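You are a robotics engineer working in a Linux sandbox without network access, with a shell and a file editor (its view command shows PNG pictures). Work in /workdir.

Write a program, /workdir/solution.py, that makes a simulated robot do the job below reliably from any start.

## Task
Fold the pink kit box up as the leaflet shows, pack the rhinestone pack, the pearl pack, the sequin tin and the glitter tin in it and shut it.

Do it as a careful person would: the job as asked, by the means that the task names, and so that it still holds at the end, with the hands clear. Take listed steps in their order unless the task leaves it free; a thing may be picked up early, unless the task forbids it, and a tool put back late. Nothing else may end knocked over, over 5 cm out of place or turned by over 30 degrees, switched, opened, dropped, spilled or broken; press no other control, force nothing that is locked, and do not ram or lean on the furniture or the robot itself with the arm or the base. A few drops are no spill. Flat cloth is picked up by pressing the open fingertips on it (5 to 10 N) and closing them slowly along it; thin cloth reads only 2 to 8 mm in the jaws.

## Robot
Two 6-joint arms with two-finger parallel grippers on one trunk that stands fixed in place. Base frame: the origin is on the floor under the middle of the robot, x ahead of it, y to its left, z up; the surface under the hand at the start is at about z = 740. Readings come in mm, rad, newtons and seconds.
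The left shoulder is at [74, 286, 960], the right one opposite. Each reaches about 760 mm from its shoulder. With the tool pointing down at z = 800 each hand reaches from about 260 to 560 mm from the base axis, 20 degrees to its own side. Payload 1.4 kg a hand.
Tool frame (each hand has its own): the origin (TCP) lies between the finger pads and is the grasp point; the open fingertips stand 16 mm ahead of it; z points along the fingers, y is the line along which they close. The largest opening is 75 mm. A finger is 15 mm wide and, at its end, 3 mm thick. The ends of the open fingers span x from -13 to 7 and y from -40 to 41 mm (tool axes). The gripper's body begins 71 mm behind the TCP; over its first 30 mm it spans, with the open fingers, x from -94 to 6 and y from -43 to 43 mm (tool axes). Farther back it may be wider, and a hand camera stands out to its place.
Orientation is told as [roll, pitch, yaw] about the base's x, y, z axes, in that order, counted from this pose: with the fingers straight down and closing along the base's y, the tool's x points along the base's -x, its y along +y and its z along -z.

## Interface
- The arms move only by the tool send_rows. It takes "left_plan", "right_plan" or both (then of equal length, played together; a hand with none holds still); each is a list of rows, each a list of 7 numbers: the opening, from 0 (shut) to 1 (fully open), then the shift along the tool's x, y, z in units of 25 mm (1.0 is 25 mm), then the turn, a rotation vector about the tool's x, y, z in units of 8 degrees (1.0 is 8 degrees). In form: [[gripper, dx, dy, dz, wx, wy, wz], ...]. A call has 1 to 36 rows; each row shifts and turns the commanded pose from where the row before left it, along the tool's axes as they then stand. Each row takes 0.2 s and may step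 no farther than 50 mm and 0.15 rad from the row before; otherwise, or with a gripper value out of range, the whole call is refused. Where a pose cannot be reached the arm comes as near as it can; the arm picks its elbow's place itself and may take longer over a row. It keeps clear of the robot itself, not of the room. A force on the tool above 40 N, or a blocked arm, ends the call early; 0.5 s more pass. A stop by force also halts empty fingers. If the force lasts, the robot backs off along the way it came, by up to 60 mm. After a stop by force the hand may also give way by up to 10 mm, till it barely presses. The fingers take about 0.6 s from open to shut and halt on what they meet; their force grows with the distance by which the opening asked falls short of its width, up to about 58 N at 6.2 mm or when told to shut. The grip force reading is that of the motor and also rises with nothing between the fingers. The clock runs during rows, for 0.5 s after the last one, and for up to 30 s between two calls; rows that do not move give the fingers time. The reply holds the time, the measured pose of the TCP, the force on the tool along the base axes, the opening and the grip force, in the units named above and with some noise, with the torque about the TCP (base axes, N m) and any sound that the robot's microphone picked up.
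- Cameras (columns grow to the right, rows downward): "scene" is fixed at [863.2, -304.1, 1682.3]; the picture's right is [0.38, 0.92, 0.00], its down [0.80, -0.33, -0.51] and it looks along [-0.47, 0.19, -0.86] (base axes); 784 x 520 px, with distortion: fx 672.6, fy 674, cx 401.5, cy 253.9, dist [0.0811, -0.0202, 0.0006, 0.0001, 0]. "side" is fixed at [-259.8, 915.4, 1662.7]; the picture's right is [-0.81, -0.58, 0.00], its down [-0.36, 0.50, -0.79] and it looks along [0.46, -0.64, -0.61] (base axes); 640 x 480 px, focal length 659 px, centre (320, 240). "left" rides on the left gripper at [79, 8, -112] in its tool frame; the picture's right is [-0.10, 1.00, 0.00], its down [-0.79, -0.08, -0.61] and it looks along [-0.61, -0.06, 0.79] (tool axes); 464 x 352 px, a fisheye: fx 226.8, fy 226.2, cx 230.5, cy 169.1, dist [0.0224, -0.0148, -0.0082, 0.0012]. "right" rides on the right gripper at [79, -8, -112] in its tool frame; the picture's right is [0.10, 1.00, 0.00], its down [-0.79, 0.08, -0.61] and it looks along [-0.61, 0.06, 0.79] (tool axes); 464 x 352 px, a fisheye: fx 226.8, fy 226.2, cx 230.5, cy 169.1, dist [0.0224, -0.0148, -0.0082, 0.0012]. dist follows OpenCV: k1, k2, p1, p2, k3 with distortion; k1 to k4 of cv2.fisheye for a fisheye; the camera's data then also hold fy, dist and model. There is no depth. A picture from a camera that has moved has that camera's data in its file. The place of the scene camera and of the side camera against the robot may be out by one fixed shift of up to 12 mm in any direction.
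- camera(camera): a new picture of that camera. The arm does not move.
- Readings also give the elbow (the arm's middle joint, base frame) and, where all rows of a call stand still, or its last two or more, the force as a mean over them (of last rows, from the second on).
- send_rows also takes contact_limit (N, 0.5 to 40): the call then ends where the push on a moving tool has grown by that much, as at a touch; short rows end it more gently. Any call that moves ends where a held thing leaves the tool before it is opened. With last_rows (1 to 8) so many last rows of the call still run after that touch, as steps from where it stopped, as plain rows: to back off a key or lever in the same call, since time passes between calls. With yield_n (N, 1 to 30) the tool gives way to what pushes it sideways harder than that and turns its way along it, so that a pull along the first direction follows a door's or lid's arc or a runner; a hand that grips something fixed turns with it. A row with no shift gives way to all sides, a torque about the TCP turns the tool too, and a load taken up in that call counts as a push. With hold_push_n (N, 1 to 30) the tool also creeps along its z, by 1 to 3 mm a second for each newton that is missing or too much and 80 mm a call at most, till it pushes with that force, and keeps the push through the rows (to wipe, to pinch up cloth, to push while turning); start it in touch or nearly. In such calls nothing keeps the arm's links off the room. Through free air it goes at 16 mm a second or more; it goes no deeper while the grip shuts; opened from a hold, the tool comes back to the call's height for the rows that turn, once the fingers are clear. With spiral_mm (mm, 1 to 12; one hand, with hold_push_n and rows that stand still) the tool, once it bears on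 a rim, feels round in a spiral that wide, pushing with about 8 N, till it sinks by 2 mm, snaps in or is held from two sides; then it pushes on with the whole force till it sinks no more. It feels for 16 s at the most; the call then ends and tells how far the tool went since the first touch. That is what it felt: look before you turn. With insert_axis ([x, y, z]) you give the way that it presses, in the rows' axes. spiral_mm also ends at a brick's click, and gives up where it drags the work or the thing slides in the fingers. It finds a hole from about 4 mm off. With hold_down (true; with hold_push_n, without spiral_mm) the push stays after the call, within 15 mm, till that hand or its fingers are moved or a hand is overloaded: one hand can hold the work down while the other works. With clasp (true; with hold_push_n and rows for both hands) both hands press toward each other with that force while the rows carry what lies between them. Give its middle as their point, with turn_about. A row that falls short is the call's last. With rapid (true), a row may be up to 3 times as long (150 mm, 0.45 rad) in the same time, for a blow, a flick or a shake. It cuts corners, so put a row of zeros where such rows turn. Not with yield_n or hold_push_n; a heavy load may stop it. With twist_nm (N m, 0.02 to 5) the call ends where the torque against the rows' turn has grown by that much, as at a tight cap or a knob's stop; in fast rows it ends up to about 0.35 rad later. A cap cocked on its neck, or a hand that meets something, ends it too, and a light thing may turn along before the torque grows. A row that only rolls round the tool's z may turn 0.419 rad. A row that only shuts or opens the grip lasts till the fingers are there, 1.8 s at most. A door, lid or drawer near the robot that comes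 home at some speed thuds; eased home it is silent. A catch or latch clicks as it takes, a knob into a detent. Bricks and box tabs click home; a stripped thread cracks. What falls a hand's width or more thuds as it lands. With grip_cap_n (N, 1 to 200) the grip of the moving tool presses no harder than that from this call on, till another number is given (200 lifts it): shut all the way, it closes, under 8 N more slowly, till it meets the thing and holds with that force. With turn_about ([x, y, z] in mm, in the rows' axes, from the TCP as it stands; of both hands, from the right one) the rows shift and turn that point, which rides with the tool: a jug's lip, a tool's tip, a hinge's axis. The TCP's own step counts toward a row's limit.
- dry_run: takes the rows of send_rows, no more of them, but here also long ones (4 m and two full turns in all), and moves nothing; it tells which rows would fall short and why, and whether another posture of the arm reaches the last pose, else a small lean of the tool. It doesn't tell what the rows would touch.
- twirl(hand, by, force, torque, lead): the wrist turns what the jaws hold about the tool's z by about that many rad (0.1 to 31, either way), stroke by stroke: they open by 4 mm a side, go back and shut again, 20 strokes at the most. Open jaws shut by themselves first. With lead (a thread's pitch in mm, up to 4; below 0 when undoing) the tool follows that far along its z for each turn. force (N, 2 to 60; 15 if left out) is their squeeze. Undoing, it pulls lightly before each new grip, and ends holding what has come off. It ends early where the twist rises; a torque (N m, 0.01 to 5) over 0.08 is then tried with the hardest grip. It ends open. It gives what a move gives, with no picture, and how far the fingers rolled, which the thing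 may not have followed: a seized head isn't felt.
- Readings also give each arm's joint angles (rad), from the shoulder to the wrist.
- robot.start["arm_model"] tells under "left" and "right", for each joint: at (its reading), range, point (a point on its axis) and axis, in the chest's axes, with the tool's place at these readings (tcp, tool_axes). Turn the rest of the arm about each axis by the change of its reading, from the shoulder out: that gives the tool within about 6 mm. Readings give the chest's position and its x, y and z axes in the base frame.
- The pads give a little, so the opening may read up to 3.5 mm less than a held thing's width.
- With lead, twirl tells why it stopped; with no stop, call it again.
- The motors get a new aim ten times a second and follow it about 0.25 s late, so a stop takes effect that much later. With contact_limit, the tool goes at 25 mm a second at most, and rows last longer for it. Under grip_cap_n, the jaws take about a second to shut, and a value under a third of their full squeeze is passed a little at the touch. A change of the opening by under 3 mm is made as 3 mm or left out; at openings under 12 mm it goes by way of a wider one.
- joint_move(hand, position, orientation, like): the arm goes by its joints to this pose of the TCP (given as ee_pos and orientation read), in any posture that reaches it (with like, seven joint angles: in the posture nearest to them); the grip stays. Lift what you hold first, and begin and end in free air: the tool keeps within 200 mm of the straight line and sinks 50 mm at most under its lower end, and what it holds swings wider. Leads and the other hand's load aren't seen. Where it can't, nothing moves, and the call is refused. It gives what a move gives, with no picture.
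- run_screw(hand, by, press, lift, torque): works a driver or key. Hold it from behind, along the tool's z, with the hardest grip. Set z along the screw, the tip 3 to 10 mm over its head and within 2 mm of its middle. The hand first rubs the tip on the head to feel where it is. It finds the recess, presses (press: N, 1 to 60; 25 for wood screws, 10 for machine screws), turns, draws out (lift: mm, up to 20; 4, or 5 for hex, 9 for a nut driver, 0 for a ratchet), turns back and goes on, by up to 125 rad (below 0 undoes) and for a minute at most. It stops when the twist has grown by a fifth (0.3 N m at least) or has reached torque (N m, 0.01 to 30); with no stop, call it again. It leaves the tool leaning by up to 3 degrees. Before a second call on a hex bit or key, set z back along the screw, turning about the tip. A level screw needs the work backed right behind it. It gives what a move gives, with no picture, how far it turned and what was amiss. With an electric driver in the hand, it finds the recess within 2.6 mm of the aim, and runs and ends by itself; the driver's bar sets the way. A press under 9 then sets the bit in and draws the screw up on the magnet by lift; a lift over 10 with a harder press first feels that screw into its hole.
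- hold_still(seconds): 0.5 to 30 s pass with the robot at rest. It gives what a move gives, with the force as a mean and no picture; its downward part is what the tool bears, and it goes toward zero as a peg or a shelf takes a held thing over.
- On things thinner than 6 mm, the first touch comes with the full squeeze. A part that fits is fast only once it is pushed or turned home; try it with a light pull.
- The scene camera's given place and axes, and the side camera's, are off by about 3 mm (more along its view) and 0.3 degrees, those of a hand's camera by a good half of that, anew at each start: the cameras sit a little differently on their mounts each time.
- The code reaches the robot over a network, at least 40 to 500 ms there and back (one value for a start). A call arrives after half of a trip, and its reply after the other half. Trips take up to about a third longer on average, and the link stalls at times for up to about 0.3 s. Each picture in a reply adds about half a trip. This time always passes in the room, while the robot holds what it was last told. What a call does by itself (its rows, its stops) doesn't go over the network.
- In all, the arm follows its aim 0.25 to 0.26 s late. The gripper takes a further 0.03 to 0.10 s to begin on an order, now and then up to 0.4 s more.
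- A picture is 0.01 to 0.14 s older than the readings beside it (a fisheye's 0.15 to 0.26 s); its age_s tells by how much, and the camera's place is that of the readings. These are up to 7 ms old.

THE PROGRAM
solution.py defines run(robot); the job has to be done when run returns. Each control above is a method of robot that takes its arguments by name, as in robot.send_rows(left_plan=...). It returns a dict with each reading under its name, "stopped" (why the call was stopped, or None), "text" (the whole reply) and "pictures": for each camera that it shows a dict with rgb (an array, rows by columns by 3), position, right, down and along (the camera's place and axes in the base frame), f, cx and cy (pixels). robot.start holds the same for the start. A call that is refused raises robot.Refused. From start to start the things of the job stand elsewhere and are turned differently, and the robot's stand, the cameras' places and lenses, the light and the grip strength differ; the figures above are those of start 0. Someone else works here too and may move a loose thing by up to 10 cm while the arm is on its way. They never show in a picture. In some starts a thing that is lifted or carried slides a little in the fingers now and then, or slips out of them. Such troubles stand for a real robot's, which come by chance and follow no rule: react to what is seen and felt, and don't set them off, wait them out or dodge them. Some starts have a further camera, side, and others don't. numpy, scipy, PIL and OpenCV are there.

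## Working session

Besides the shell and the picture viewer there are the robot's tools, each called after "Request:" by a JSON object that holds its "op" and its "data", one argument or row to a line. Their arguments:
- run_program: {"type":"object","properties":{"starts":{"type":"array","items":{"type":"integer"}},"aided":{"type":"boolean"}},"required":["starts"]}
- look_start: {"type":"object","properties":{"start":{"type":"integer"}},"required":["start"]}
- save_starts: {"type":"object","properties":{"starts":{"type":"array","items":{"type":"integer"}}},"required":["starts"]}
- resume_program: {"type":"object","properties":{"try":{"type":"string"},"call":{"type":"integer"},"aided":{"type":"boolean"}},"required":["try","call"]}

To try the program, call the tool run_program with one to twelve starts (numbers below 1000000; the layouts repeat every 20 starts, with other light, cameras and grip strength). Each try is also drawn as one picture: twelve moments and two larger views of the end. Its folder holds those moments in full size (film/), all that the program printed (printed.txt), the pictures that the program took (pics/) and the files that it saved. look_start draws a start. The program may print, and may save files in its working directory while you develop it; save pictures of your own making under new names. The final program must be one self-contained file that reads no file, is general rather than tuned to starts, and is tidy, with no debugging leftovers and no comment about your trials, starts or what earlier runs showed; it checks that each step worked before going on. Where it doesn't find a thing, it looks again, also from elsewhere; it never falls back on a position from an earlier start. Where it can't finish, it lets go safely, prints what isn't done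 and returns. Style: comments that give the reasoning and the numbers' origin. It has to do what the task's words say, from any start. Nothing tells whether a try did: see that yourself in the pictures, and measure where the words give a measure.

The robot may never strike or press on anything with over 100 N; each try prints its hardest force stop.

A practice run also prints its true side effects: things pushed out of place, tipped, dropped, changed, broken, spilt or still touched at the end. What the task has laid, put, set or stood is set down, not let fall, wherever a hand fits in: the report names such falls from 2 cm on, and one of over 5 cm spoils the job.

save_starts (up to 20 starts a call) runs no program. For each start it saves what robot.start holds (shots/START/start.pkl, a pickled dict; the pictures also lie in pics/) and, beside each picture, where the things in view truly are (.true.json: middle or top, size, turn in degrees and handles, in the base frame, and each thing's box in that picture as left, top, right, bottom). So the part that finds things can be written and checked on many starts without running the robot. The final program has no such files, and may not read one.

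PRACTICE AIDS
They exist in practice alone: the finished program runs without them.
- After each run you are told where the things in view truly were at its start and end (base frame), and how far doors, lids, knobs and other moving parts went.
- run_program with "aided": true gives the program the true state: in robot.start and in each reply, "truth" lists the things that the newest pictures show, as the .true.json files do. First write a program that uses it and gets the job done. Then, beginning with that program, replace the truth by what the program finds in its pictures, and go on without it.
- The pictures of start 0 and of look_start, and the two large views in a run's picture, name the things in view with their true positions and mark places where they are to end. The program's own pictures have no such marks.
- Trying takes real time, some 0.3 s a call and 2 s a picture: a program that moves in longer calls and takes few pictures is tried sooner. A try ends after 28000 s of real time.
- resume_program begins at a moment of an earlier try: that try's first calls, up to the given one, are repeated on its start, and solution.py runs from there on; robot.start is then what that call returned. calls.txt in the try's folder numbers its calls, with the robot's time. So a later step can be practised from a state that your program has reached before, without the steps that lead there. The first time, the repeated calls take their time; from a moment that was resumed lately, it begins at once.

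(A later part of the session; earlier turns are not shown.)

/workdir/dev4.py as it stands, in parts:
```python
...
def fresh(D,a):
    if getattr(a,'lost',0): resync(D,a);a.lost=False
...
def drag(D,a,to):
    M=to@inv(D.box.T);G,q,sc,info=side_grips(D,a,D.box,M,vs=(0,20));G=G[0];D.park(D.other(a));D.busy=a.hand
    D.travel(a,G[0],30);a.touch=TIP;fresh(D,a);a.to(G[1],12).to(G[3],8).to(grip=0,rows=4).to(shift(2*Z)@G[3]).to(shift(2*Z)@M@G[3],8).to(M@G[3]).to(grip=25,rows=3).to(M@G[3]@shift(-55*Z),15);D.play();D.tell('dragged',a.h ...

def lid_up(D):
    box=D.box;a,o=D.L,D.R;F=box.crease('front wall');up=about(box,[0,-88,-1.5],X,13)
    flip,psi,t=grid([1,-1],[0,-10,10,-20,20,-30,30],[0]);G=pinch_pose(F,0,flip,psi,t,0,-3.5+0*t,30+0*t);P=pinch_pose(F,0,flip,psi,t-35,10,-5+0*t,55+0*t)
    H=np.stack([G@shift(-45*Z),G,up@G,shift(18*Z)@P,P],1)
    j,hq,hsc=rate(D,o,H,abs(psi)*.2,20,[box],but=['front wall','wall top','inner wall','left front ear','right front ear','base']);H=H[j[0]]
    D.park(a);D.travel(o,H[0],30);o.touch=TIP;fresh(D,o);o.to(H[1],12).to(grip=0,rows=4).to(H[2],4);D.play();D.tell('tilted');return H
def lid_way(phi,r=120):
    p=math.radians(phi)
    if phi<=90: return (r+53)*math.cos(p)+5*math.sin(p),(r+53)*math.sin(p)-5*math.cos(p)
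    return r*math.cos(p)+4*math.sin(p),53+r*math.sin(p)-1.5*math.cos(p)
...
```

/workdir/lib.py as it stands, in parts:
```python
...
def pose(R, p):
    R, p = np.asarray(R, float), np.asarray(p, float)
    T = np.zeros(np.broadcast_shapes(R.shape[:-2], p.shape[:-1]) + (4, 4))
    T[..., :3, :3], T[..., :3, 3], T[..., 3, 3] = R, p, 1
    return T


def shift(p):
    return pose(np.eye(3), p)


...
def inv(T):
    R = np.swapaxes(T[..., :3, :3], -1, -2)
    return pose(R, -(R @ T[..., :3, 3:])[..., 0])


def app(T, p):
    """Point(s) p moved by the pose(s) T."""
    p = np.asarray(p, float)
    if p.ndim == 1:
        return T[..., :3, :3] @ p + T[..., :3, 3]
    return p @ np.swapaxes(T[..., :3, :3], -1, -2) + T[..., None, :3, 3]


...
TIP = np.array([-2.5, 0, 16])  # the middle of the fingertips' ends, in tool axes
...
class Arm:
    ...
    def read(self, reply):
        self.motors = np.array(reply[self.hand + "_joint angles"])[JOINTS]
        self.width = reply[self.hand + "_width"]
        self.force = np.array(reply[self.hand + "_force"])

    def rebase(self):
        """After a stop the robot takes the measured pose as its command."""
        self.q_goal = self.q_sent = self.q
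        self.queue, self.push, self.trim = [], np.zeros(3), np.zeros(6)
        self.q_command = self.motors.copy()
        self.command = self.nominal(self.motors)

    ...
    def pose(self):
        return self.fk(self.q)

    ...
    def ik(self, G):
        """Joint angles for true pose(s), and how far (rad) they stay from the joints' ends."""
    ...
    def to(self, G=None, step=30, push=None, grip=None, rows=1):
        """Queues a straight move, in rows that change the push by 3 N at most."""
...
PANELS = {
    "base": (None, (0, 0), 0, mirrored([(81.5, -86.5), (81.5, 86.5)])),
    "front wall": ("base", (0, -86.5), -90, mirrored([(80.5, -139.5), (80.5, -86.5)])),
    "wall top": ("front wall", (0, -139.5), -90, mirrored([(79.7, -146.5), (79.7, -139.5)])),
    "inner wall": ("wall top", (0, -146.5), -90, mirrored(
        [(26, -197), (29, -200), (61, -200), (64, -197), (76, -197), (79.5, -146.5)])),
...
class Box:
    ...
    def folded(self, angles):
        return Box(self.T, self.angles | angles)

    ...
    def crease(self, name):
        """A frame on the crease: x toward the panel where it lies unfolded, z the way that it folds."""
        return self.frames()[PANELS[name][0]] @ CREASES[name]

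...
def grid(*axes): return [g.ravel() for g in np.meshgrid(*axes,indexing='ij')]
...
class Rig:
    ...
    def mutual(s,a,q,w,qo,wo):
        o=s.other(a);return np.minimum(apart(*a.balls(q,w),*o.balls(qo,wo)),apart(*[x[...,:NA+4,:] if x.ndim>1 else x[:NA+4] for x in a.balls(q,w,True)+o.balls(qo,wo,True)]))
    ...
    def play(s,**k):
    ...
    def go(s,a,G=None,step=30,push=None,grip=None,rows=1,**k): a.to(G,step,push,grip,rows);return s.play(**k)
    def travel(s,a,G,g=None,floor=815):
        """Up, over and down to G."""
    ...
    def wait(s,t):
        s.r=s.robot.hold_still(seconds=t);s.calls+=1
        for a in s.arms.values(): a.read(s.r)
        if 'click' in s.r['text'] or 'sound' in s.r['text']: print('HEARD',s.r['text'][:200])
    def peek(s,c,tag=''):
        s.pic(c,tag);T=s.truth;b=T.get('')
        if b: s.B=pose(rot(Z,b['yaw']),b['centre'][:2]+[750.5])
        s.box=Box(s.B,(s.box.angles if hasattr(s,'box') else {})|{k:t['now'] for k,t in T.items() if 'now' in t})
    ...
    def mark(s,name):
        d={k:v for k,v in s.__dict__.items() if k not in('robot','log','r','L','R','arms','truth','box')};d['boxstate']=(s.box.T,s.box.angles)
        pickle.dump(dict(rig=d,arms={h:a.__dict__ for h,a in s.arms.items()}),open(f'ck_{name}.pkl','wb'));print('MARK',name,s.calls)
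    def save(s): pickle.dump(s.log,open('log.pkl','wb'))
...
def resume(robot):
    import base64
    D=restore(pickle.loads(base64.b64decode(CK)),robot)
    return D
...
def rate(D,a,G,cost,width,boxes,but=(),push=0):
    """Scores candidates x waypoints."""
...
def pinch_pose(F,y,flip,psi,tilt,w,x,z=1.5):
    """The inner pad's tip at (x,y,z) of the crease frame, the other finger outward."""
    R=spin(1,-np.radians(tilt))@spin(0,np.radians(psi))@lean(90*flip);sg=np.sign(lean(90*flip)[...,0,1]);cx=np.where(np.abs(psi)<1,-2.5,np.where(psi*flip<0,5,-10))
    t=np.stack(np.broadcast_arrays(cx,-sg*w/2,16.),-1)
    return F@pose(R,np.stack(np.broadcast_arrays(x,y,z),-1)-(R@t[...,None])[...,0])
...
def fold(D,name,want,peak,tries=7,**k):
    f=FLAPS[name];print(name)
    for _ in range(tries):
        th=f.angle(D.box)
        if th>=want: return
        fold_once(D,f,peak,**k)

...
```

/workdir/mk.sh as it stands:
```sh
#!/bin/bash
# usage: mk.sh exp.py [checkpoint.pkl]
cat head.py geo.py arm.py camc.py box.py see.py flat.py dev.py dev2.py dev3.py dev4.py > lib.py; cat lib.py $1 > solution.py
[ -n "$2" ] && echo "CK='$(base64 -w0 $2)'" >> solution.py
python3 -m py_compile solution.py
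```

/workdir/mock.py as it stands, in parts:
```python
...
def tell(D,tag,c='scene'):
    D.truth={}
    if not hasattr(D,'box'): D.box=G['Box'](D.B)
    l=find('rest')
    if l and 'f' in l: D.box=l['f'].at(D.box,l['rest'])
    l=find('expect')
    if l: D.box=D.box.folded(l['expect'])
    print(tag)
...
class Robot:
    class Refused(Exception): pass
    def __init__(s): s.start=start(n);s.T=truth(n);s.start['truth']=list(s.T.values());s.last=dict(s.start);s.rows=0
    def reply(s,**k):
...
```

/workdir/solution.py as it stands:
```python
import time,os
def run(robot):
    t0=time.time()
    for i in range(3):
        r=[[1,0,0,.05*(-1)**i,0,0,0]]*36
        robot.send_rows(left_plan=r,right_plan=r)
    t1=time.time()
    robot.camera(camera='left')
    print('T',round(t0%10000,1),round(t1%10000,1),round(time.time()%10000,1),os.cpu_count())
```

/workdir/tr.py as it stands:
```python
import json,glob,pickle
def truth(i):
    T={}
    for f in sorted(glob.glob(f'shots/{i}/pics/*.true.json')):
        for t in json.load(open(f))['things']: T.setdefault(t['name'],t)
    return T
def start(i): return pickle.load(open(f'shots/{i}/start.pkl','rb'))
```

Request:
{"op": "run_program", "data": {
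  "starts": [0,1,2,3,5,6],
  "aided": true
}}

```text
start 0: the program ran to its end; ended at 23 s after 4 calls; force stops 0; side effects: none; picture: runs/043_start0/film.png
truly, at the start (base frame, mm): pink kit box middle [410.0, 119.0, 750.0], turned 3.0 degrees; rhinestone pack middle [325.0, -286.0, 758.0], turned 16.0 degrees; pink kit box inside top [410.0, 121.0, 752.0], turned 3.0 degrees; pearl pack middle [462.0, -312.0, 758.0], turned 48.0 degrees; sequin tin middle [332.0, -145.0, 758.0], turned 22.0 degrees; glitter tin middle [333.0, -395.0, 755.0], turned -139.0 degrees; pink kit box left front ear middle [308.0, 1.0, 750.0], turned to -0.0 degrees (shut 90.0, open 0.0); pink kit box left side middle [302.0, 113.0, 750.0], turned to -0.0 degrees (shut 90.0, open 0.0); teal project board middle [375.0, 58.0, 744.0], turned -89.0 degrees; pink kit box front wall middle [416.0, 6.0, 750.0], turned to -0.0 degrees (shut 90.0, open 0.0); pink kit box wall top middle [418.0, -24.0, 750.0], turned to 0.0 degrees (shut 90.0, open 0.0); pink kit box inner wall middle [419.0, -53.0, 750.0], turned to 0.0 degrees (shut 90.0, open 0.0); pink kit box left back ear middle [297.0, 226.0, 750.0], turned to 0.0 degrees (shut 90.0, open 0.0); pink kit box back wall middle [404.0, 232.0, 750.0], turned to -0.0 degrees (shut 90.0, open 0.0); pink kit box right front ear middle [524.0, 12.0, 750.0], turned to -0.0 degrees (shut 90.0, open 0.0); pink kit box right side middle [518.0, 125.0, 750.0], turned to 0.0 degrees (shut 90.0, open 0.0)
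truly, at the end (base frame, mm): pink kit box middle [410.0, 119.0, 750.0], turned 3.0 degrees; rhinestone pack middle [325.0, -286.0, 758.0], turned 16.0 degrees; pink kit box inside top [410.0, 121.0, 752.0], turned 3.0 degrees; pearl pack middle [462.0, -312.0, 758.0], turned 48.0 degrees; sequin tin middle [332.0, -145.0, 758.0], turned 22.0 degrees; glitter tin middle [333.0, -395.0, 755.0], turned -139.0 degrees; pink kit box left front ear middle [308.0, 1.0, 750.0], turned to -0.0 degrees (shut 90.0, open 0.0); pink kit box left side middle [302.0, 113.0, 750.0], turned to -0.0 degrees (shut 90.0, open 0.0); teal project board middle [375.0, 58.0, 744.0], turned -89.0 degrees; pink kit box front wall middle [416.0, 6.0, 750.0], turned to -0.0 degrees (shut 90.0, open 0.0); pink kit box wall top middle [418.0, -24.0, 750.0], turned to 0.0 degrees (shut 90.0, open 0.0); pink kit box inner wall middle [419.0, -53.0, 750.0], turned to 0.0 degrees (shut 90.0, open 0.0); pink kit box left back ear middle [297.0, 226.0, 750.0], turned to 0.0 degrees (shut 90.0, open 0.0); pink kit box back wall middle [404.0, 232.0, 750.0], turned to -0.0 degrees (shut 90.0, open 0.0); pink kit box right front ear middle [524.0, 12.0, 750.0], turned to -0.0 degrees (shut 90.0, open 0.0); pink kit box right side middle [518.0, 125.0, 750.0], turned to 0.0 degrees (shut 90.0, open 0.0)
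truly, parts that move: pink kit box left front ear turns from 90 (shut) to 0 (open) degrees: -0 at the start, -0 to -0 on the way, -0 at the end; pink kit box left side turns from 90 (shut) to 0 (open) degrees: -0 at the start, -0 to -0 on the way, -0 at the end; pink kit box front wall turns from 90 (shut) to 0 (open) degrees: -0 at the start, -0 to -0 on the way, -0 at the end; pink kit box wall top turns from 90 (shut) to 0 (open) degrees: 0 at the start, 0 to 0 on the way, 0 at the end; pink kit box inner wall turns from 90 (shut) to 0 (open) degrees: 0 at the start, 0 to 0 on the way, 0 at the end; pink kit box left back ear turns from 90 (shut) to 0 (open) degrees: 0 at the start, 0 to 0 on the way, 0 at the end; pink kit box back wall turns from 90 (shut) to 0 (open) degrees: -0 at the start, -0 to -0 on the way, -0 at the end; pink kit box right front ear turns from 90 (shut) to 0 (open) degrees: -0 at the start, -0 to -0 on the way, -0 at the end
T 7206.6 7214.2 7214.8 2

start 1: the program ran to its end; ended at 24 s after 4 calls; force stops 0; side effects: none; picture: runs/043_start1/film.png
truly, at the start (base frame, mm): pink kit box middle [434.0, 218.0, 750.0], turned -1.0 degrees; rhinestone pack middle [310.0, -183.0, 758.0], turned 163.0 degrees; pink kit box inside top [434.0, 220.0, 752.0], turned -1.0 degrees; pearl pack middle [413.0, -173.0, 758.0], turned 26.0 degrees; sequin tin middle [552.0, -68.0, 758.0], turned 44.0 degrees; glitter tin middle [405.0, -14.0, 758.0], turned -172.0 degrees; pink kit box left side middle [326.0, 220.0, 750.0], turned to -0.0 degrees (shut 90.0, open 0.0); pink kit box left front ear middle [324.0, 108.0, 750.0], turned to -0.0 degrees (shut 90.0, open 0.0); teal project board middle [434.0, 220.0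, 744.0], turned -91.0 degrees; pink kit box front wall middle [432.0, 105.0, 750.0], turned to -0.0 degrees (shut 90.0, open 0.0); pink kit box wall top middle [432.0, 75.0, 750.0], turned to -0.0 degrees (shut 90.0, open 0.0); pink kit box left back ear middle [328.0, 333.0, 750.0], turned to 0.0 degrees (shut 90.0, open 0.0); pink kit box inner wall middle [431.0, 46.0, 750.0], turned to -0.0 degrees (shut 90.0, open 0.0); pink kit box back wall middle [436.0, 331.0, 750.0], turned to -0.0 degrees (shut 90.0, open 0.0); pink kit box right side middle [542.0, 216.0, 750.0], turned to -0.0 degrees (shut 90.0, open 0.0); pink kit box right front ear middle [540.0, 104.0, 750.0], turned to -0.0 degrees (shut 90.0, open 0.0)
truly, at the end (base frame, mm): pink kit box middle [434.0, 218.0, 750.0], turned -1.0 degrees; rhinestone pack middle [310.0, -183.0, 758.0], turned 163.0 degrees; pink kit box inside top [434.0, 220.0, 752.0], turned -1.0 degrees; pearl pack middle [413.0, -173.0, 758.0], turned 26.0 degrees; sequin tin middle [552.0, -68.0, 758.0], turned 44.0 degrees; glitter tin middle [405.0, -14.0, 758.0], turned -172.0 degrees; pink kit box left side middle [326.0, 220.0, 750.0], turned to -0.0 degrees (shut 90.0, open 0.0); pink kit box left front ear middle [324.0, 108.0, 750.0], turned to -0.0 degrees (shut 90.0, open 0.0); teal project board middle [434.0, 220.0, 744.0], turned -91.0 degrees; pink kit box front wall middle [432.0, 105.0, 750.0], turned to -0.0 degrees (shut 90.0, open 0.0); pink kit box wall top middle [432.0, 75.0, 750.0], turned to -0.0 degrees (shut 90.0, open 0.0); pink kit box left back ear middle [328.0, 333.0, 750.0], turned to 0.0 degrees (shut 90.0, open 0.0); pink kit box inner wall middle [431.0, 46.0, 750.0], turned to -0.0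 degrees (shut 90.0, open 0.0); pink kit box back wall middle [436.0, 331.0, 750.0], turned to -0.0 degrees (shut 90.0, open 0.0); pink kit box right side middle [542.0, 216.0, 750.0], turned to -0.0 degrees (shut 90.0, open 0.0); pink kit box right front ear middle [540.0, 104.0, 750.0], turned to -0.0 degrees (shut 90.0, open 0.0)
truly, parts that move: pink kit box left side turns from 90 (shut) to 0 (open) degrees: -0 at the start, -0 to -0 on the way, -0 at the end; pink kit box left front ear turns from 90 (shut) to 0 (open) degrees: -0 at the start, -0 to -0 on the way, -0 at the end; pink kit box front wall turns from 90 (shut) to 0 (open) degrees: -0 at the start, -0 to -0 on the way, -0 at the end; pink kit box wall top turns from 90 (shut) to 0 (open) degrees: -0 at the start, -0 to -0 on the way, -0 at the end; pink kit box left back ear turns from 90 (shut) to 0 (open) degrees: 0 at the start, 0 to 0 on the way, 0 at the end; pink kit box inner wall turns from 90 (shut) to 0 (open) degrees: -0 at the start, -0 to -0 on the way, -0 at the end; pink kit box back wall turns from 90 (shut) to 0 (open) degrees: -0 at the start, -0 to -0 on the way, -0 at the end; pink kit box right side turns from 90 (shut) to 0 (open) degrees: -0 at the start, -0 to -0 on the way, -0 at the end
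T 7206.1 7214.1 7214.7 2

start 2: the program ran to its end; ended at 24 s after 4 calls; force stops 0; side effects: none; picture: runs/043_start2/film.png
truly, at the start (base frame, mm): pink kit box middle [435.0, 95.0, 750.0], turned 1.0 degrees; rhinestone pack middle [433.0, -180.0, 758.0], turned 103.0 degrees; pink kit box inside top [435.0, 97.0, 752.0], turned 1.0 degrees; pearl pack middle [596.0, -248.0, 758.0], turned 6.0 degrees; sequin tin middle [570.0, -108.0, 758.0], turned 125.0 degrees; glitter tin middle [520.0, -332.0, 758.0], turned 0.0 degrees; pink kit box left side middle [327.0, 94.0, 750.0], turned to -0.0 degrees (shut 90.0, open 0.0); pink kit box left front ear middle [328.0, -19.0, 750.0], turned to -0.0 degrees (shut 90.0, open 0.0); pink kit box left back ear middle [326.0, 207.0, 750.0], turned to 0.0 degrees (shut 90.0, open 0.0); pink kit box front wall middle [436.0, -18.0, 750.0], turned to -0.0 degrees (shut 90.0, open 0.0); teal project board middle [435.0, 97.0, 744.0], turned -89.0 degrees; pink kit box wall top middle [437.0, -48.0, 750.0], turned to -0.0 degrees (shut 90.0, open 0.0); pink kit box inner wall middle [437.0, -77.0, 750.0], turned to -0.0 degrees (shut 90.0, open 0.0); pink kit box back wall middle [434.0, 208.0, 750.0], turned to -0.0 degrees (shut 90.0, open 0.0); pink kit box right side middle [543.0, 96.0, 750.0], turned to -0.0 degrees (shut 90.0, open 0.0); pink kit box right front ear middle [544.0, -16.0, 750.0], turned to -0.0 degrees (shut 90.0, open 0.0)
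truly, at the end (base frame, mm): pink kit box middle [435.0, 95.0, 750.0], turned 1.0 degrees; rhinestone pack middle [433.0, -180.0, 758.0], turned 103.0 degrees; pink kit box inside top [435.0, 97.0, 752.0], turned 1.0 degrees; pearl pack middle [596.0, -248.0, 758.0], turned 6.0 degrees; sequin tin middle [570.0, -108.0, 758.0], turned 125.0 degrees; glitter tin middle [520.0, -332.0, 758.0], turned 0.0 degrees; pink kit box left side middle [327.0, 94.0, 750.0], turned to -0.0 degrees (shut 90.0, open 0.0); pink kit box left front ear middle [328.0, -19.0, 750.0], turned to -0.0 degrees (shut 90.0, open 0.0); pink kit box left back ear middle [326.0, 207.0, 750.0], turned to 0.0 degrees (shut 90.0, open 0.0); pink kit box front wall middle [436.0, -18.0, 750.0], turned to -0.0 degrees (shut 90.0, open 0.0); teal project board middle [435.0, 97.0, 744.0], turned -89.0 degrees; pink kit box wall top middle [437.0, -48.0, 750.0], turned to -0.0 degrees (shut 90.0, open 0.0); pink kit box inner wall middle [437.0, -77.0, 750.0], turned to -0.0 degrees (shut 90.0, open 0.0); pink kit box back wall middle [434.0, 208.0, 750.0], turned to -0.0 degrees (shut 90.0, open 0.0); pink kit box right side middle [543.0, 96.0, 750.0], turned to -0.0 degrees (shut 90.0, open 0.0); pink kit box right front ear middle [544.0, -16.0, 750.0], turned to -0.0 degrees (shut 90.0, open 0.0)
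truly, parts that move: pink kit box left side turns from 90 (shut) to 0 (open) degrees: -0 at the start, -0 to -0 on the way, -0 at the end; pink kit box left front ear turns from 90 (shut) to 0 (open) degrees: -0 at the start, -0 to -0 on the way, -0 at the end; pink kit box left back ear turns from 90 (shut) to 0 (open) degrees: 0 at the start, 0 to 0 on the way, 0 at the end; pink kit box front wall turns from 90 (shut) to 0 (open) degrees: -0 at the start, -0 to -0 on the way, -0 at the end; pink kit box wall top turns from 90 (shut) to 0 (open) degrees: -0 at the start, -0 to -0 on the way, -0 at the end; pink kit box inner wall turns from 90 (shut) to 0 (open) degrees: -0 at the start, -0 to -0 on the way, -0 at the end; pink kit box back wall turns from 90 (shut) to 0 (open) degrees: -0 at the start, -0 to -0 on the way, -0 at the end; pink kit box right side turns from 90 (shut) to 0 (open) degrees: -0 at the start, -0 to -0 on the way, -0 at the end
T 7206.3 7214.9 7215.8 2

start 3: the program ran to its end; ended at 25 s after 4 calls; force stops 0; side effects: none; picture: runs/043_start3/film.png
truly, at the start (base frame, mm): pink kit box middle [329.0, 206.0, 750.0], turned 1.0 degrees; rhinestone pack middle [293.0, -128.0, 758.0], turned 169.0 degrees; pink kit box inside top [329.0, 208.0, 752.0], turned 1.0 degrees; pearl pack middle [479.0, -104.0, 758.0], turned -178.0 degrees; sequin tin middle [368.0, -44.0, 758.0], turned -78.0 degrees; glitter tin middle [402.0, -238.0, 756.0], turned 10.0 degrees; pink kit box front wall middle [330.0, 93.0, 750.0], turned to -0.0 degrees (shut 90.0, open 0.0); pink kit box wall top middle [330.0, 63.0, 750.0], turned to 0.0 degrees (shut 90.0, open 0.0); pink kit box inner wall middle [331.0, 34.0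, 750.0], turned to 0.0 degrees (shut 90.0, open 0.0); pink kit box left front ear middle [222.0, 93.0, 750.0], turned to -0.0 degrees (shut 90.0, open 0.0); teal project board middle [329.0, 208.0, 744.0], turned -89.0 degrees; pink kit box left side middle [221.0, 205.0, 750.0], turned to -0.0 degrees (shut 90.0, open 0.0); pink kit box right front ear middle [438.0, 95.0, 750.0], turned to -0.0 degrees (shut 90.0, open 0.0); pink kit box right side middle [437.0, 208.0, 750.0], turned to -0.0 degrees (shut 90.0, open 0.0); pink kit box back wall middle [327.0, 320.0, 750.0], turned to -0.0 degrees (shut 90.0, open 0.0); pink kit box left back ear middle [219.0, 318.0, 750.0], turned to 0.0 degrees (shut 90.0, open 0.0)
truly, at the end (base frame, mm): pink kit box middle [329.0, 206.0, 750.0], turned 1.0 degrees; rhinestone pack middle [293.0, -128.0, 758.0], turned 169.0 degrees; pink kit box inside top [329.0, 208.0, 752.0], turned 1.0 degrees; pearl pack middle [479.0, -104.0, 758.0], turned -178.0 degrees; sequin tin middle [368.0, -44.0, 758.0], turned -78.0 degrees; glitter tin middle [402.0, -238.0, 756.0], turned 10.0 degrees; pink kit box front wall middle [330.0, 93.0, 750.0], turned to -0.0 degrees (shut 90.0, open 0.0); pink kit box wall top middle [330.0, 63.0, 750.0], turned to 0.0 degrees (shut 90.0, open 0.0); pink kit box inner wall middle [331.0, 34.0, 750.0], turned to 0.0 degrees (shut 90.0, open 0.0); pink kit box left front ear middle [222.0, 93.0, 750.0], turned to -0.0 degrees (shut 90.0, open 0.0); teal project board middle [329.0, 208.0, 744.0], turned -89.0 degrees; pink kit box left side middle [221.0, 205.0, 750.0], turned to -0.0 degrees (shut 90.0, open 0.0); pink kit box right front ear middle [438.0, 95.0, 750.0], turned to -0.0 degrees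 (shut 90.0, open 0.0); pink kit box right side middle [437.0, 208.0, 750.0], turned to -0.0 degrees (shut 90.0, open 0.0); pink kit box back wall middle [327.0, 320.0, 750.0], turned to -0.0 degrees (shut 90.0, open 0.0); pink kit box left back ear middle [219.0, 318.0, 750.0], turned to 0.0 degrees (shut 90.0, open 0.0)
truly, parts that move: pink kit box front wall turns from 90 (shut) to 0 (open) degrees: -0 at the start, -0 to -0 on the way, -0 at the end; pink kit box wall top turns from 90 (shut) to 0 (open) degrees: 0 at the start, 0 to 0 on the way, 0 at the end; pink kit box inner wall turns from 90 (shut) to 0 (open) degrees: 0 at the start, 0 to 0 on the way, 0 at the end; pink kit box left front ear turns from 90 (shut) to 0 (open) degrees: -0 at the start, -0 to -0 on the way, -0 at the end; pink kit box left side turns from 90 (shut) to 0 (open) degrees: -0 at the start, -0 to -0 on the way, -0 at the end; pink kit box right front ear turns from 90 (shut) to 0 (open) degrees: -0 at the start, -0 to -0 on the way, -0 at the end; pink kit box right side turns from 90 (shut) to 0 (open) degrees: -0 at the start, -0 to -0 on the way, -0 at the end; pink kit box back wall turns from 90 (shut) to 0 (open) degrees: -0 at the start, -0 to -0 on the way, -0 at the end
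T 7219.0 7225.7 7226.3 2

start 5: the program ran to its end; ended at 24 s after 4 calls; force stops 0; side effects: none; picture: runs/043_start5/film.png
truly, at the start (base frame, mm): pink kit box middle [430.0, 196.0, 750.0], turned 0.0 degrees; rhinestone pack middle [417.0, -246.0, 757.0], turned -126.0 degrees; pink kit box inside top [430.0, 198.0, 752.0], turned 0.0 degrees; pearl pack middle [565.0, -83.0, 758.0], turned 139.0 degrees; sequin tin middle [501.0, -235.0, 758.0], turned 134.0 degrees; glitter tin middle [291.0, -110.0, 758.0], turned 102.0 degrees; pink kit box left front ear middle [322.0, 83.0, 750.0], turned to -0.0 degrees (shut 90.0, open 0.0); pink kit box left side middle [321.0, 196.0, 750.0], turned to -0.0 degrees (shut 90.0, open 0.0); pink kit box front wall middle [430.0, 83.0, 750.0], turned to -0.0 degrees (shut 90.0, open 0.0); pink kit box wall top middle [430.0, 53.0, 750.0], turned to -0.0 degrees (shut 90.0, open 0.0); teal project board middle [430.0, 198.0, 744.0], turned -90.0 degrees; pink kit box inner wall middle [430.0, 24.0, 750.0], turned to 0.0 degrees (shut 90.0, open 0.0); pink kit box left back ear middle [321.0, 308.0, 750.0], turned to 0.0 degrees (shut 90.0, open 0.0); pink kit box back wall middle [429.0, 310.0, 750.0], turned to -0.0 degrees (shut 90.0, open 0.0); pink kit box right front ear middle [538.0, 84.0, 750.0], turned to -0.0 degrees (shut 90.0, open 0.0); pink kit box right side middle [538.0, 197.0, 750.0], turned to -0.0 degrees (shut 90.0, open 0.0)
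truly, at the end (base frame, mm): pink kit box middle [430.0, 196.0, 750.0], turned 0.0 degrees; rhinestone pack middle [417.0, -246.0, 757.0], turned -126.0 degrees; pink kit box inside top [430.0, 198.0, 752.0], turned 0.0 degrees; pearl pack middle [565.0, -83.0, 758.0], turned 139.0 degrees; sequin tin middle [501.0, -235.0, 758.0], turned 134.0 degrees; glitter tin middle [291.0, -110.0, 758.0], turned 102.0 degrees; pink kit box left front ear middle [322.0, 83.0, 750.0], turned to -0.0 degrees (shut 90.0, open 0.0); pink kit box left side middle [321.0, 196.0, 750.0], turned to -0.0 degrees (shut 90.0, open 0.0); pink kit box front wall middle [430.0, 83.0, 750.0], turned to -0.0 degrees (shut 90.0, open 0.0); pink kit box wall top middle [430.0, 53.0, 750.0], turned to -0.0 degrees (shut 90.0, open 0.0); teal project board middle [430.0, 198.0, 744.0], turned -90.0 degrees; pink kit box inner wall middle [430.0, 24.0, 750.0], turned to 0.0 degrees (shut 90.0, open 0.0); pink kit box left back ear middle [321.0, 308.0, 750.0], turned to 0.0 degrees (shut 90.0, open 0.0); pink kit box back wall middle [429.0, 310.0, 750.0], turned to -0.0 degrees (shut 90.0, open 0.0); pink kit box right front ear middle [538.0, 84.0, 750.0], turned to -0.0 degrees (shut 90.0, open 0.0); pink kit box right side middle [538.0, 197.0, 750.0], turned to -0.0 degrees (shut 90.0, open 0.0)
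truly, parts that move: pink kit box left front ear turns from 90 (shut) to 0 (open) degrees: -0 at the start, -0 to -0 on the way, -0 at the end; pink kit box left side turns from 90 (shut) to 0 (open) degrees: -0 at the start, -0 to -0 on the way, -0 at the end; pink kit box front wall turns from 90 (shut) to 0 (open) degrees: -0 at the start, -0 to -0 on the way, -0 at the end; pink kit box wall top turns from 90 (shut) to 0 (open) degrees: -0 at the start, -0 to -0 on the way, -0 at the end; pink kit box inner wall turns from 90 (shut) to 0 (open) degrees: 0 at the start, 0 to 0 on the way, 0 at the end; pink kit box left back ear turns from 90 (shut) to 0 (open) degrees: 0 at the start, 0 to 0 on the way, 0 at the end; pink kit box back wall turns from 90 (shut) to 0 (open) degrees: -0 at the start, -0 to -0 on the way, -0 at the end; pink kit box right front ear turns from 90 (shut) to 0 (open) degrees: -0 at the start, -0 to -0 on the way, -0 at the end
T 7206.8 7214.7 7215.7 2

start 6: the program ran to its end; ended at 24 s after 4 calls; force stops 0; side effects: none; picture: runs/043_start6/film.png
truly, at the start (base frame, mm): pink kit box middle [440.0, 167.0, 750.0], turned 0.0 degrees; rhinestone pack middle [596.0, -144.0, 758.0], turned 93.0 degrees; pink kit box inside top [440.0, 168.0, 752.0], turned 0.0 degrees; pearl pack middle [475.0, -93.0, 758.0], turned -92.0 degrees; sequin tin middle [582.0, -37.0, 758.0], turned -108.0 degrees; glitter tin middle [300.0, -36.0, 758.0], turned -17.0 degrees; pink kit box inner wall middle [441.0, -6.0, 750.0], turned to -0.0 degrees (shut 90.0, open 0.0); pink kit box left front ear middle [333.0, 53.0, 750.0], turned to -0.0 degrees (shut 90.0, open 0.0); pink kit box wall top middle [441.0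, 24.0, 750.0], turned to -0.0 degrees (shut 90.0, open 0.0); pink kit box left side middle [331.0, 166.0, 750.0], turned to -0.0 degrees (shut 90.0, open 0.0); pink kit box front wall middle [441.0, 53.0, 750.0], turned to -0.0 degrees (shut 90.0, open 0.0); pink kit box left back ear middle [331.0, 278.0, 750.0], turned to 0.0 degrees (shut 90.0, open 0.0); teal project board middle [440.0, 168.0, 744.0], turned -90.0 degrees; pink kit box right front ear middle [549.0, 55.0, 750.0], turned to -0.0 degrees (shut 90.0, open 0.0); pink kit box back wall middle [439.0, 280.0, 750.0], turned to -0.0 degrees (shut 90.0, open 0.0); pink kit box right side middle [548.0, 168.0, 750.0], turned to -0.0 degrees (shut 90.0, open 0.0)
truly, at the end (base frame, mm): pink kit box middle [440.0, 167.0, 750.0], turned 0.0 degrees; rhinestone pack middle [596.0, -144.0, 758.0], turned 93.0 degrees; pink kit box inside top [440.0, 168.0, 752.0], turned 0.0 degrees; pearl pack middle [475.0, -93.0, 758.0], turned -92.0 degrees; sequin tin middle [582.0, -37.0, 758.0], turned -108.0 degrees; glitter tin middle [300.0, -36.0, 758.0], turned -17.0 degrees; pink kit box inner wall middle [441.0, -6.0, 750.0], turned to -0.0 degrees (shut 90.0, open 0.0); pink kit box left front ear middle [333.0, 53.0, 750.0], turned to -0.0 degrees (shut 90.0, open 0.0); pink kit box left side middle [331.0, 166.0, 750.0], turned to -0.0 degrees (shut 90.0, open 0.0); pink kit box wall top middle [441.0, 24.0, 750.0], turned to -0.0 degrees (shut 90.0, open 0.0); pink kit box front wall middle [441.0, 53.0, 750.0], turned to -0.0 degrees (shut 90.0, open 0.0); pink kit box left back ear middle [331.0, 278.0, 750.0], turned to 0.0 degrees (shut 90.0, open 0.0); teal project board middle [440.0, 168.0, 744.0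], turned -90.0 degrees; pink kit box right front ear middle [549.0, 55.0, 750.0], turned to -0.0 degrees (shut 90.0, open 0.0); pink kit box back wall middle [439.0, 280.0, 750.0], turned to -0.0 degrees (shut 90.0, open 0.0); pink kit box right side middle [548.0, 168.0, 750.0], turned to -0.0 degrees (shut 90.0, open 0.0)
truly, parts that move: pink kit box inner wall turns from 90 (shut) to 0 (open) degrees: -0 at the start, -0 to -0 on the way, -0 at the end; pink kit box left front ear turns from 90 (shut) to 0 (open) degrees: -0 at the start, -0 to -0 on the way, -0 at the end; pink kit box wall top turns from 90 (shut) to 0 (open) degrees: -0 at the start, -0 to -0 on the way, -0 at the end; pink kit box left side turns from 90 (shut) to 0 (open) degrees: -0 at the start, -0 to -0 on the way, -0 at the end; pink kit box front wall turns from 90 (shut) to 0 (open) degrees: -0 at the start, -0 to -0 on the way, -0 at the end; pink kit box left back ear turns from 90 (shut) to 0 (open) degrees: 0 at the start, 0 to 0 on the way, 0 at the end; pink kit box right front ear turns from 90 (shut) to 0 (open) degrees: -0 at the start, -0 to -0 on the way, -0 at the end; pink kit box back wall turns from 90 (shut) to 0 (open) degrees: -0 at the start, -0 to -0 on the way, -0 at the end
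T 7219.2 7225.7 7226.3 2
```

```bash
cd /workdir; ls runs | tail -7; for d in $(ls -d runs/* | tail -6); do cat $d/printed.txt; done
```

```text
042_start10
043_start0
043_start1
043_start2
043_start3
043_start5
043_start6
T 7206.6 7214.2 7214.8 2
T 7206.1 7214.1 7214.7 2
T 7206.3 7214.9 7215.8 2
T 7219.0 7225.7 7226.3 2
T 7206.8 7214.7 7215.7 2
T 7219.2 7225.7 7226.3 2
```

```bash
cd /workdir && cut -c1-260 runs/035_start10/printed.txt | head -30; echo; tail -32 runs/042_start10/printed.txt | cut -c1-200; sed -n '425,460p' runs/035_start10/calls.txt | cut -c1-70
```

```text
   resync None [-2.9 -0.4  1.2]
pressed (355 87 2) wt=82.0 iw=97.2 fw=89.5 lfe=89.6 rfe=89.6 ls=89.7 rs=88.8 lbe=92.6
free (355 87 2) wt=82.0 iw=97.1 fw=89.5 rfe=89.6 rs=88.8 ls=89.7 lbe=92.6 rbe=90.8
lid flap
  choose l 0 1 0 17    resync None [ 1.9 -0.7  1.8]
[0.85 [-3.8 -0.4] +0.6] 11 | 10 8 6 is 19.4 aim 20 d 13 w 57 N 22 -> 6.6 drift -0
  choose l 0 1 0 36 [0.89 [-5.1  0.5] +0.0] 4 12 | 10 8 4 6 2 7 3 4 is 52.4 aim 55 d 9 w 48 N 22 -> 27.8 drift -1
  choose l 0 1 0 36 STOP stopped in row 23 (left hand): the held thing left the tool; the commanded  []
[0.80 [-2.8 -0.3] +0.0] 11 | is 101.3 aim 136 d 28 w 19 N -0 -> 61.0 drift -12
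  choose l 0 1 0 32    resync None [ 4.7 -4.8  4.7]
[0.92 [-3.2  0.6] +1.5] is 23.5 aim 152 d 47 w 24 N 22 -> 25.0 drift -13
  choose l 0 1 0 36 [0.86 [-3.1 -0.7] -1.0] 11 | is 124.1 aim 135 d 27 w 19 N 22 -> 71.7 drift -2
  choose l 0 1 0 32 [0.82 [-1.8  0.7] +15.3] is 157.6 aim 152 d 55 w 32 N 22 -> 109.1 drift 0
MARK a 457
left lid wing
  choose l 5 -1 -24 17 [0.85 [-2.2  1.2] -6.2] 0 0 9 14 | 14 13 10 8 is 23.4 aim 26 d 11 w 47 N 22 -> 2.4 drift -1
  choose l 5 -1 -24 17 [0.84 [-2.2  0.8] -7.6] 1 0 2 12 | 11 10 8 6 is 32.2 aim 28 d 13 w 47 N 22 -> 6.6 drift -1
  choose l -10 -1 -24 36 [0.70 [-1.6  1.4] -18.3] 14 | 0 0 2 8 4 6 3 4 is 44.5 aim 55 d 8 w 47 N 22 -> 4.6 drift -2
  choose l -10 -1 -24 36 [0.69 [-1.5  0.5] -11.2] 5 0 0 5 | 8 5 7 3 is 44.7 aim 28 d 4 w 47 N 22 -> 11.6 drift -0
  choose l -10 -1 -24 36 [0.70 [-0.5  0.7] -12.9] 0 0 11 | 8 3 6 2 6 2 is 54.4 aim 43 d 5 w 47 N 22 -> 14.3 drift -2
  choose l 5 -1 -12 36 STOP None [('left ', "row 15 (row 15: the arm would meet the robot's body; short by 4.0 mm and 0.017 rad)")]
NOTE short

left lid wing
  choose l -10 -1 0 32 settle [ 0.8 -0.8  2.1] [-0.4 -1.5  1.4] [0.62 [-0.1  1.8] +0.6] is 149.8 aim 152 d 56 w 33 N 22 -> 89.1 drift -0
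lid flap
  choose l 0 1 -12 32 settle [0.3 0.9 1.6] [ 4.2 -0.4  0.9] [0.76 [-1.4  0.4] +1.8] is 172.0 aim 178 d 58 w 33 N 22 -> 103.2 drift -0
MARK a 661
   resync None [ 0.4  1.  -0.1]
tilted (393 60 2) tilt 12 wt=81.2 iw=99.2 fw=89.6 ls=88.8 rs=89.4 lf=103.2 lbe=91.7 rbe=89.9 llw=89.1
choose sweep 1 -20 81.44415839601093
down (396 57 2) tilt 2 wt=80.7 lf=103.2 iw=98.5 fw=89.6 l=8.9 llw=89.1 rlw=86.5 ls=88.8 rs=89.4
held (396 56 2) tilt 2 wt=82.5 l=49.7 iw=96.6 fw=89.5 lf=103.0 llw=89.1 rlw=87.0 ls=88.8 rs=89.3
130 (396 51 1) l=48.5 lf=103.0 wt=82.5 llw=89.1 fw=89.5 rlw=86.7 iw=96.6 bw=90.5 ls=88.8 lbe=91.6
MARK b 676
 (396 49 1) l=56.2 lf=103.0 wt=82.5 llw=89.1 fw=89.5 rlw=87.4 iw=96.6 ls=88.8 bw=90.5 rs=89.3
    err [ 0.9 -0.3]
 (396 49 1) l=62.5 lf=103.0 wt=82.5 llw=89.1 fw=89.5 rlw=87.5 iw=96.6 ls=88.8 rs=89.3
    err [0.7 0.6]
 (396 49 1) l=67.9 lf=103.0 wt=82.5 llw=89.1 fw=89.5 rlw=87.6 iw=96.6 ls=88.8 rs=89.3
    err [0.1 0.8]
 (396 49 1) l=72.2 lf=103.0 wt=82.5 llw=89.1 fw=89.5 rlw=87.7 iw=96.6 ls=88.8 rs=89.3
    err [0.1 0.9]
 (396 49 1) l=77.8 lf=103.0 wt=82.5 llw=89.1 rlw=87.8 fw=89.5 iw=96.6 ls=88.8 rs=89.3
    err [-0.2  2.3]
 (396 49 1) l=83.5 lf=102.9 wt=82.5 iw=96.6 llw=89.1 fw=89.5 rlw=87.9 ls=88.8 rs=89.3
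    err [-0.1  1.5]
 (396 49 1) l=88.8 lf=102.9 wt=82.5 iw=96.6 fw=89.5 llw=89.1 rlw=87.9 ls=89.1 rs=89.3
    err [-0.3  1.9]
5 N (396 49 1) l=92.5 lf=102.8 wt=82.5 iw=96.6 fw=89.5 llw=89.1 ls=89.6 rlw=88.1 rs=89.5
12 N (396 49 1) l=92.6 lf=102.8 wt=82.5 iw=96.6 fw=89.5 llw=89.1 ls=89.6 rlw=88.1 rs=89.5
MARK c 696
free (396 49 1) l=80.8 lf=102.8 wt=82.5 llw=89.1 rlw=87.9 fw=89.5 iw=96.6 ls=89.6 rs=89.5
MARK end 699
425 876.9 s send_rows
426 878.7 s send_rows
427 880.5 s send_rows
428 882.2 s send_rows
429 884.0 s send_rows
430 885.8 s send_rows
431 893.4 s hold_still
432 893.5 s camera
433 896.7 s send_rows
434 896.8 s camera
435 901.5 s send_rows
436 907.1 s send_rows
437 907.2 s camera
438 910.7 s send_rows
439 910.8 s camera
440 912.3 s send_rows
441 913.0 s joint_move
442 920.5 s send_rows
443 928.0 s hold_still
444 928.1 s camera
445 931.9 s send_rows
446 932.0 s camera
447 936.6 s send_rows
448 941.9 s send_rows
449 949.5 s hold_still
450 949.5 s camera
451 953.0 s send_rows
452 953.0 s camera
453 960.6 s send_rows
454 968.2 s hold_still
455 968.2 s camera
456 971.9 s send_rows
457 972.0 s camera
458 977.4 s send_rows
459 981.2 s send_rows
460 982.2 s send_rows
```

```bash
cd /workdir
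cat >> dev4.py <<'E'

def straddle(e,back=2.0,deep=12.0):
    """Inner fingertip (x,z) on the lid at elevation e and the tilt that puts the outer one behind the back wall."""
    e=math.radians(e);d=np.array([-math.cos(e),math.sin(e)]);p=1.5*d[::-1]*[1,-1]-[1.5+back,-deep]
    r=-(p@d)+math.sqrt((p@d)**2-p@p+75**2);p=p+r*d
    return p[0]+1.5+back,p[1]+53-deep,-math.degrees(math.atan2(p[1],-p[0]))
def lid_in(D,H):
    box=D.box;a,o=D.L,D.R;K=box.crease('back wall')
    way=[(255,130,-52,0),(250,22,-52,0),(195,22,-52,0),(180,40,-52,0)]+[(*lid_way(p,np.interp(p,[90,136],[120,58])),np.interp(p,[45,80,110,142],[-52,-42,-42,-28]),0) for p in range(22,143,6)]
    way+=[(*lid_way(142,58),-28,75),(*lid_way(142,58),-44,75)]+[(*straddle(e),75) for e in(36,24,12,0)]
    flip,psi=grid([1,-1],[0,-10,10,-20,20]);G=np.stack([pinch_pose(K,0*psi,flip,psi,t+0*psi,w,x+0*psi,z+0*psi) for x,z,t,w in way],1)
    i,q,sc=rate(D,a,G,abs(psi)*.4,0,[box],but=list(PANELS));G=G[i[0]];D.lidpose=flip[i[0]],psi[i[0]];print('choose sweep',D.lidpose,D.mutual(a,q[0][:-3],75,o.ik(H[4])[0],30).min())
    D.travel(a,G[0],0,floor=900);fresh(D,a)
    a.to(G[1],15).to(G[2],10);D.play();o.to(H[1],4).to(grip=24,rows=3).to(H[0],15).to(H[3],15,grip=10).to(H[4],4,-3*Z).to(push=-15*Z);D.play();a.to(G[3],5);D.play();D.tell('down')
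    for g in G[4:-6]: a.to(g,12)
    D.play();D.tell('held','right');K=D.box.crease('back wall');P=lambda x,z,t,w:pinch_pose(K,0,*D.lidpose,t,w,x,z)
    for x in way[-6:-3]: a.to(P(*x),8,grip=x[3],rows=5)
    D.play();D.tell('straddle','right')
    o.to(push=0*Z).to(shift([0,-15,10])@H[4],8).to(shift([0,-60,30])@H[4],20,grip=0);D.play();D.tell('let go','right')
def tuck(D,e0=24):
    a,o=D.L,D.R;K=D.box.crease('back wall');F=D.box.crease('front wall')
    P=lambda e:pinch_pose(K,0,*D.lidpose,straddle(e)[2],75,*straddle(e)[:2])
    way=[(45,85),(24,78),(14,72),(5,66),(-4,62),(-12,60)]
    flip,psi=grid([1,-1],[0,-10,10,-20,20]);G=np.stack([pinch_pose(F,0*psi,flip,psi,-28+0*psi,0,x+0*psi,z+0*psi) for x,z in way],1)
    i,q,sc=rate(D,o,G,abs(psi)*.4,0,[D.box],but=list(PANELS));G=G[i[0]];print('choose tuck',flip[i[0]],psi[i[0]])
    def st(tag):
        D.tell(tag,'right');print('     R',(app(inv(F)@o.pose,TIP)-app(inv(F)@o.goal,TIP))[::2],'L',(app(inv(K)@a.pose,TIP)-app(inv(K)@a.goal,TIP))[::2])
    o.touch=TIP;D.go(o,G[0],12,grip=0);D.go(a,P(e0),4);st('ready')
    for g in G[1:]: D.go(o,g,4,push=-3*F[:3,0]);st('push')
    a.touch=app(inv(P(e0)),app(K,[straddle(e0)[0],0,straddle(e0)[1]]))
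    for e,N in((18,3),(13,5),(9,7)): D.go(a,P(e),3,-N*Z);st(f'e{e}')
    D.go(o,shift(40*F[:3,0]+20*Z)@G[-1],8,0*Z);st('off')
    D.go(a,P(0),3,-12*Z);D.wait(4);st('home');D.mark('c')
    a.to(push=0*Z).to(shift(70*Z+5*K[:3,0])@a.goal,8);D.play();st('free');D.wait(15);D.tell('later')
E
cat > e20.py <<'E'
def run(robot):
    D=resume(robot);D.calls=437
    for a in(D.L,D.R): a.read(robot.start);a.rebase();a.lost=True;a.grip=a.width
    try:
        fresh(D,D.L);fresh(D,D.R)
        D.box=D.box.folded({'lid flap':61});D.peek('left');D.tell('start');drag(D,D.R,pose(np.eye(3),[397,70,750.5]));D.peek('scene')
        fold(D,'left lid wing',85,152,9);fold(D,'right lid wing',85,152,9);D.tell('wings');D.mark('a')
        lid_in(D,lid_up(D));D.mark('b');tuck(D)
    except Failed as e: print('NOTE',e)
    finally: D.mark('end');D.save()
E
sed -i "s/s.rows=0$/s.rows=0/" mock.py
./mk.sh e20.py runs/035_start10/ck_a.pkl && W=100 python3 mock.py | tail -22
```

```text
mock ok
  choose l 5 -1 -24 17 settle [-0.  0. -0.] [ 0.  0. -0.] 
10 c 3.0 | 10 10 10 10 is None aim 27 d 14 w 56 N 22 -> 10.5 drift 0
  choose l -10 -1 -24 36 settle [-0.  0. -0.] [-0.  0. -0.] 
10 c 3.0 | 10 10 10 v 10 10 10 v 10 10 is None aim 59 d 14 w 50 N 22 -> 31.2 drift 0
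  choose l 5 -1 -12 36 settle [ 0.  0. -0.] [ 0. -0. -0.] 
10 c 3.0 | 10 v 10 10 v 10 10 v 10 v 10 10 is None aim 89 d 20 w 42 N 22 -> 50.5 drift 0
  choose l 5 -1 -12 32 settle [ 0. -0. -0.] [-0.  0. -0.] 
is None aim 152 d 38 w 19 N 22 -> 91.7 drift 0
  choose l 10 1 0 17 settle [ 0.  0. -0.] [ 0.  0. -0.] 
10 c 3.0 | 10 10 10 10 is None aim 27 d 14 w 56 N 22 -> 10.7 drift 0
  choose l 10 1 24 36 settle [ 0.  0. -0.] [ 0.  0. -0.] 
10 c 3.0 | 10 10 10 v 10 10 10 v 10 10 is None aim 59 d 14 w 50 N 22 -> 31.3 drift 0
  choose l 10 1 0 30 settle [ 0.  0. -0.] [ 0.  0. -0.] 
10 c 3.0 | 10 v 10 10 v 10 v 10 10 is None aim 79 d 20 w 46 N 20 -> 44.4 drift 0
  choose l 10 1 0 32 settle [ 0.  0. -0.] [ 0.  0. -0.] 
is None aim 152 d 34 w 17 N 19 -> 91.7 drift 0
choose sweep (np.int64(1), np.int64(-20)) 94.9100628312609
choose tuck -1 0
```

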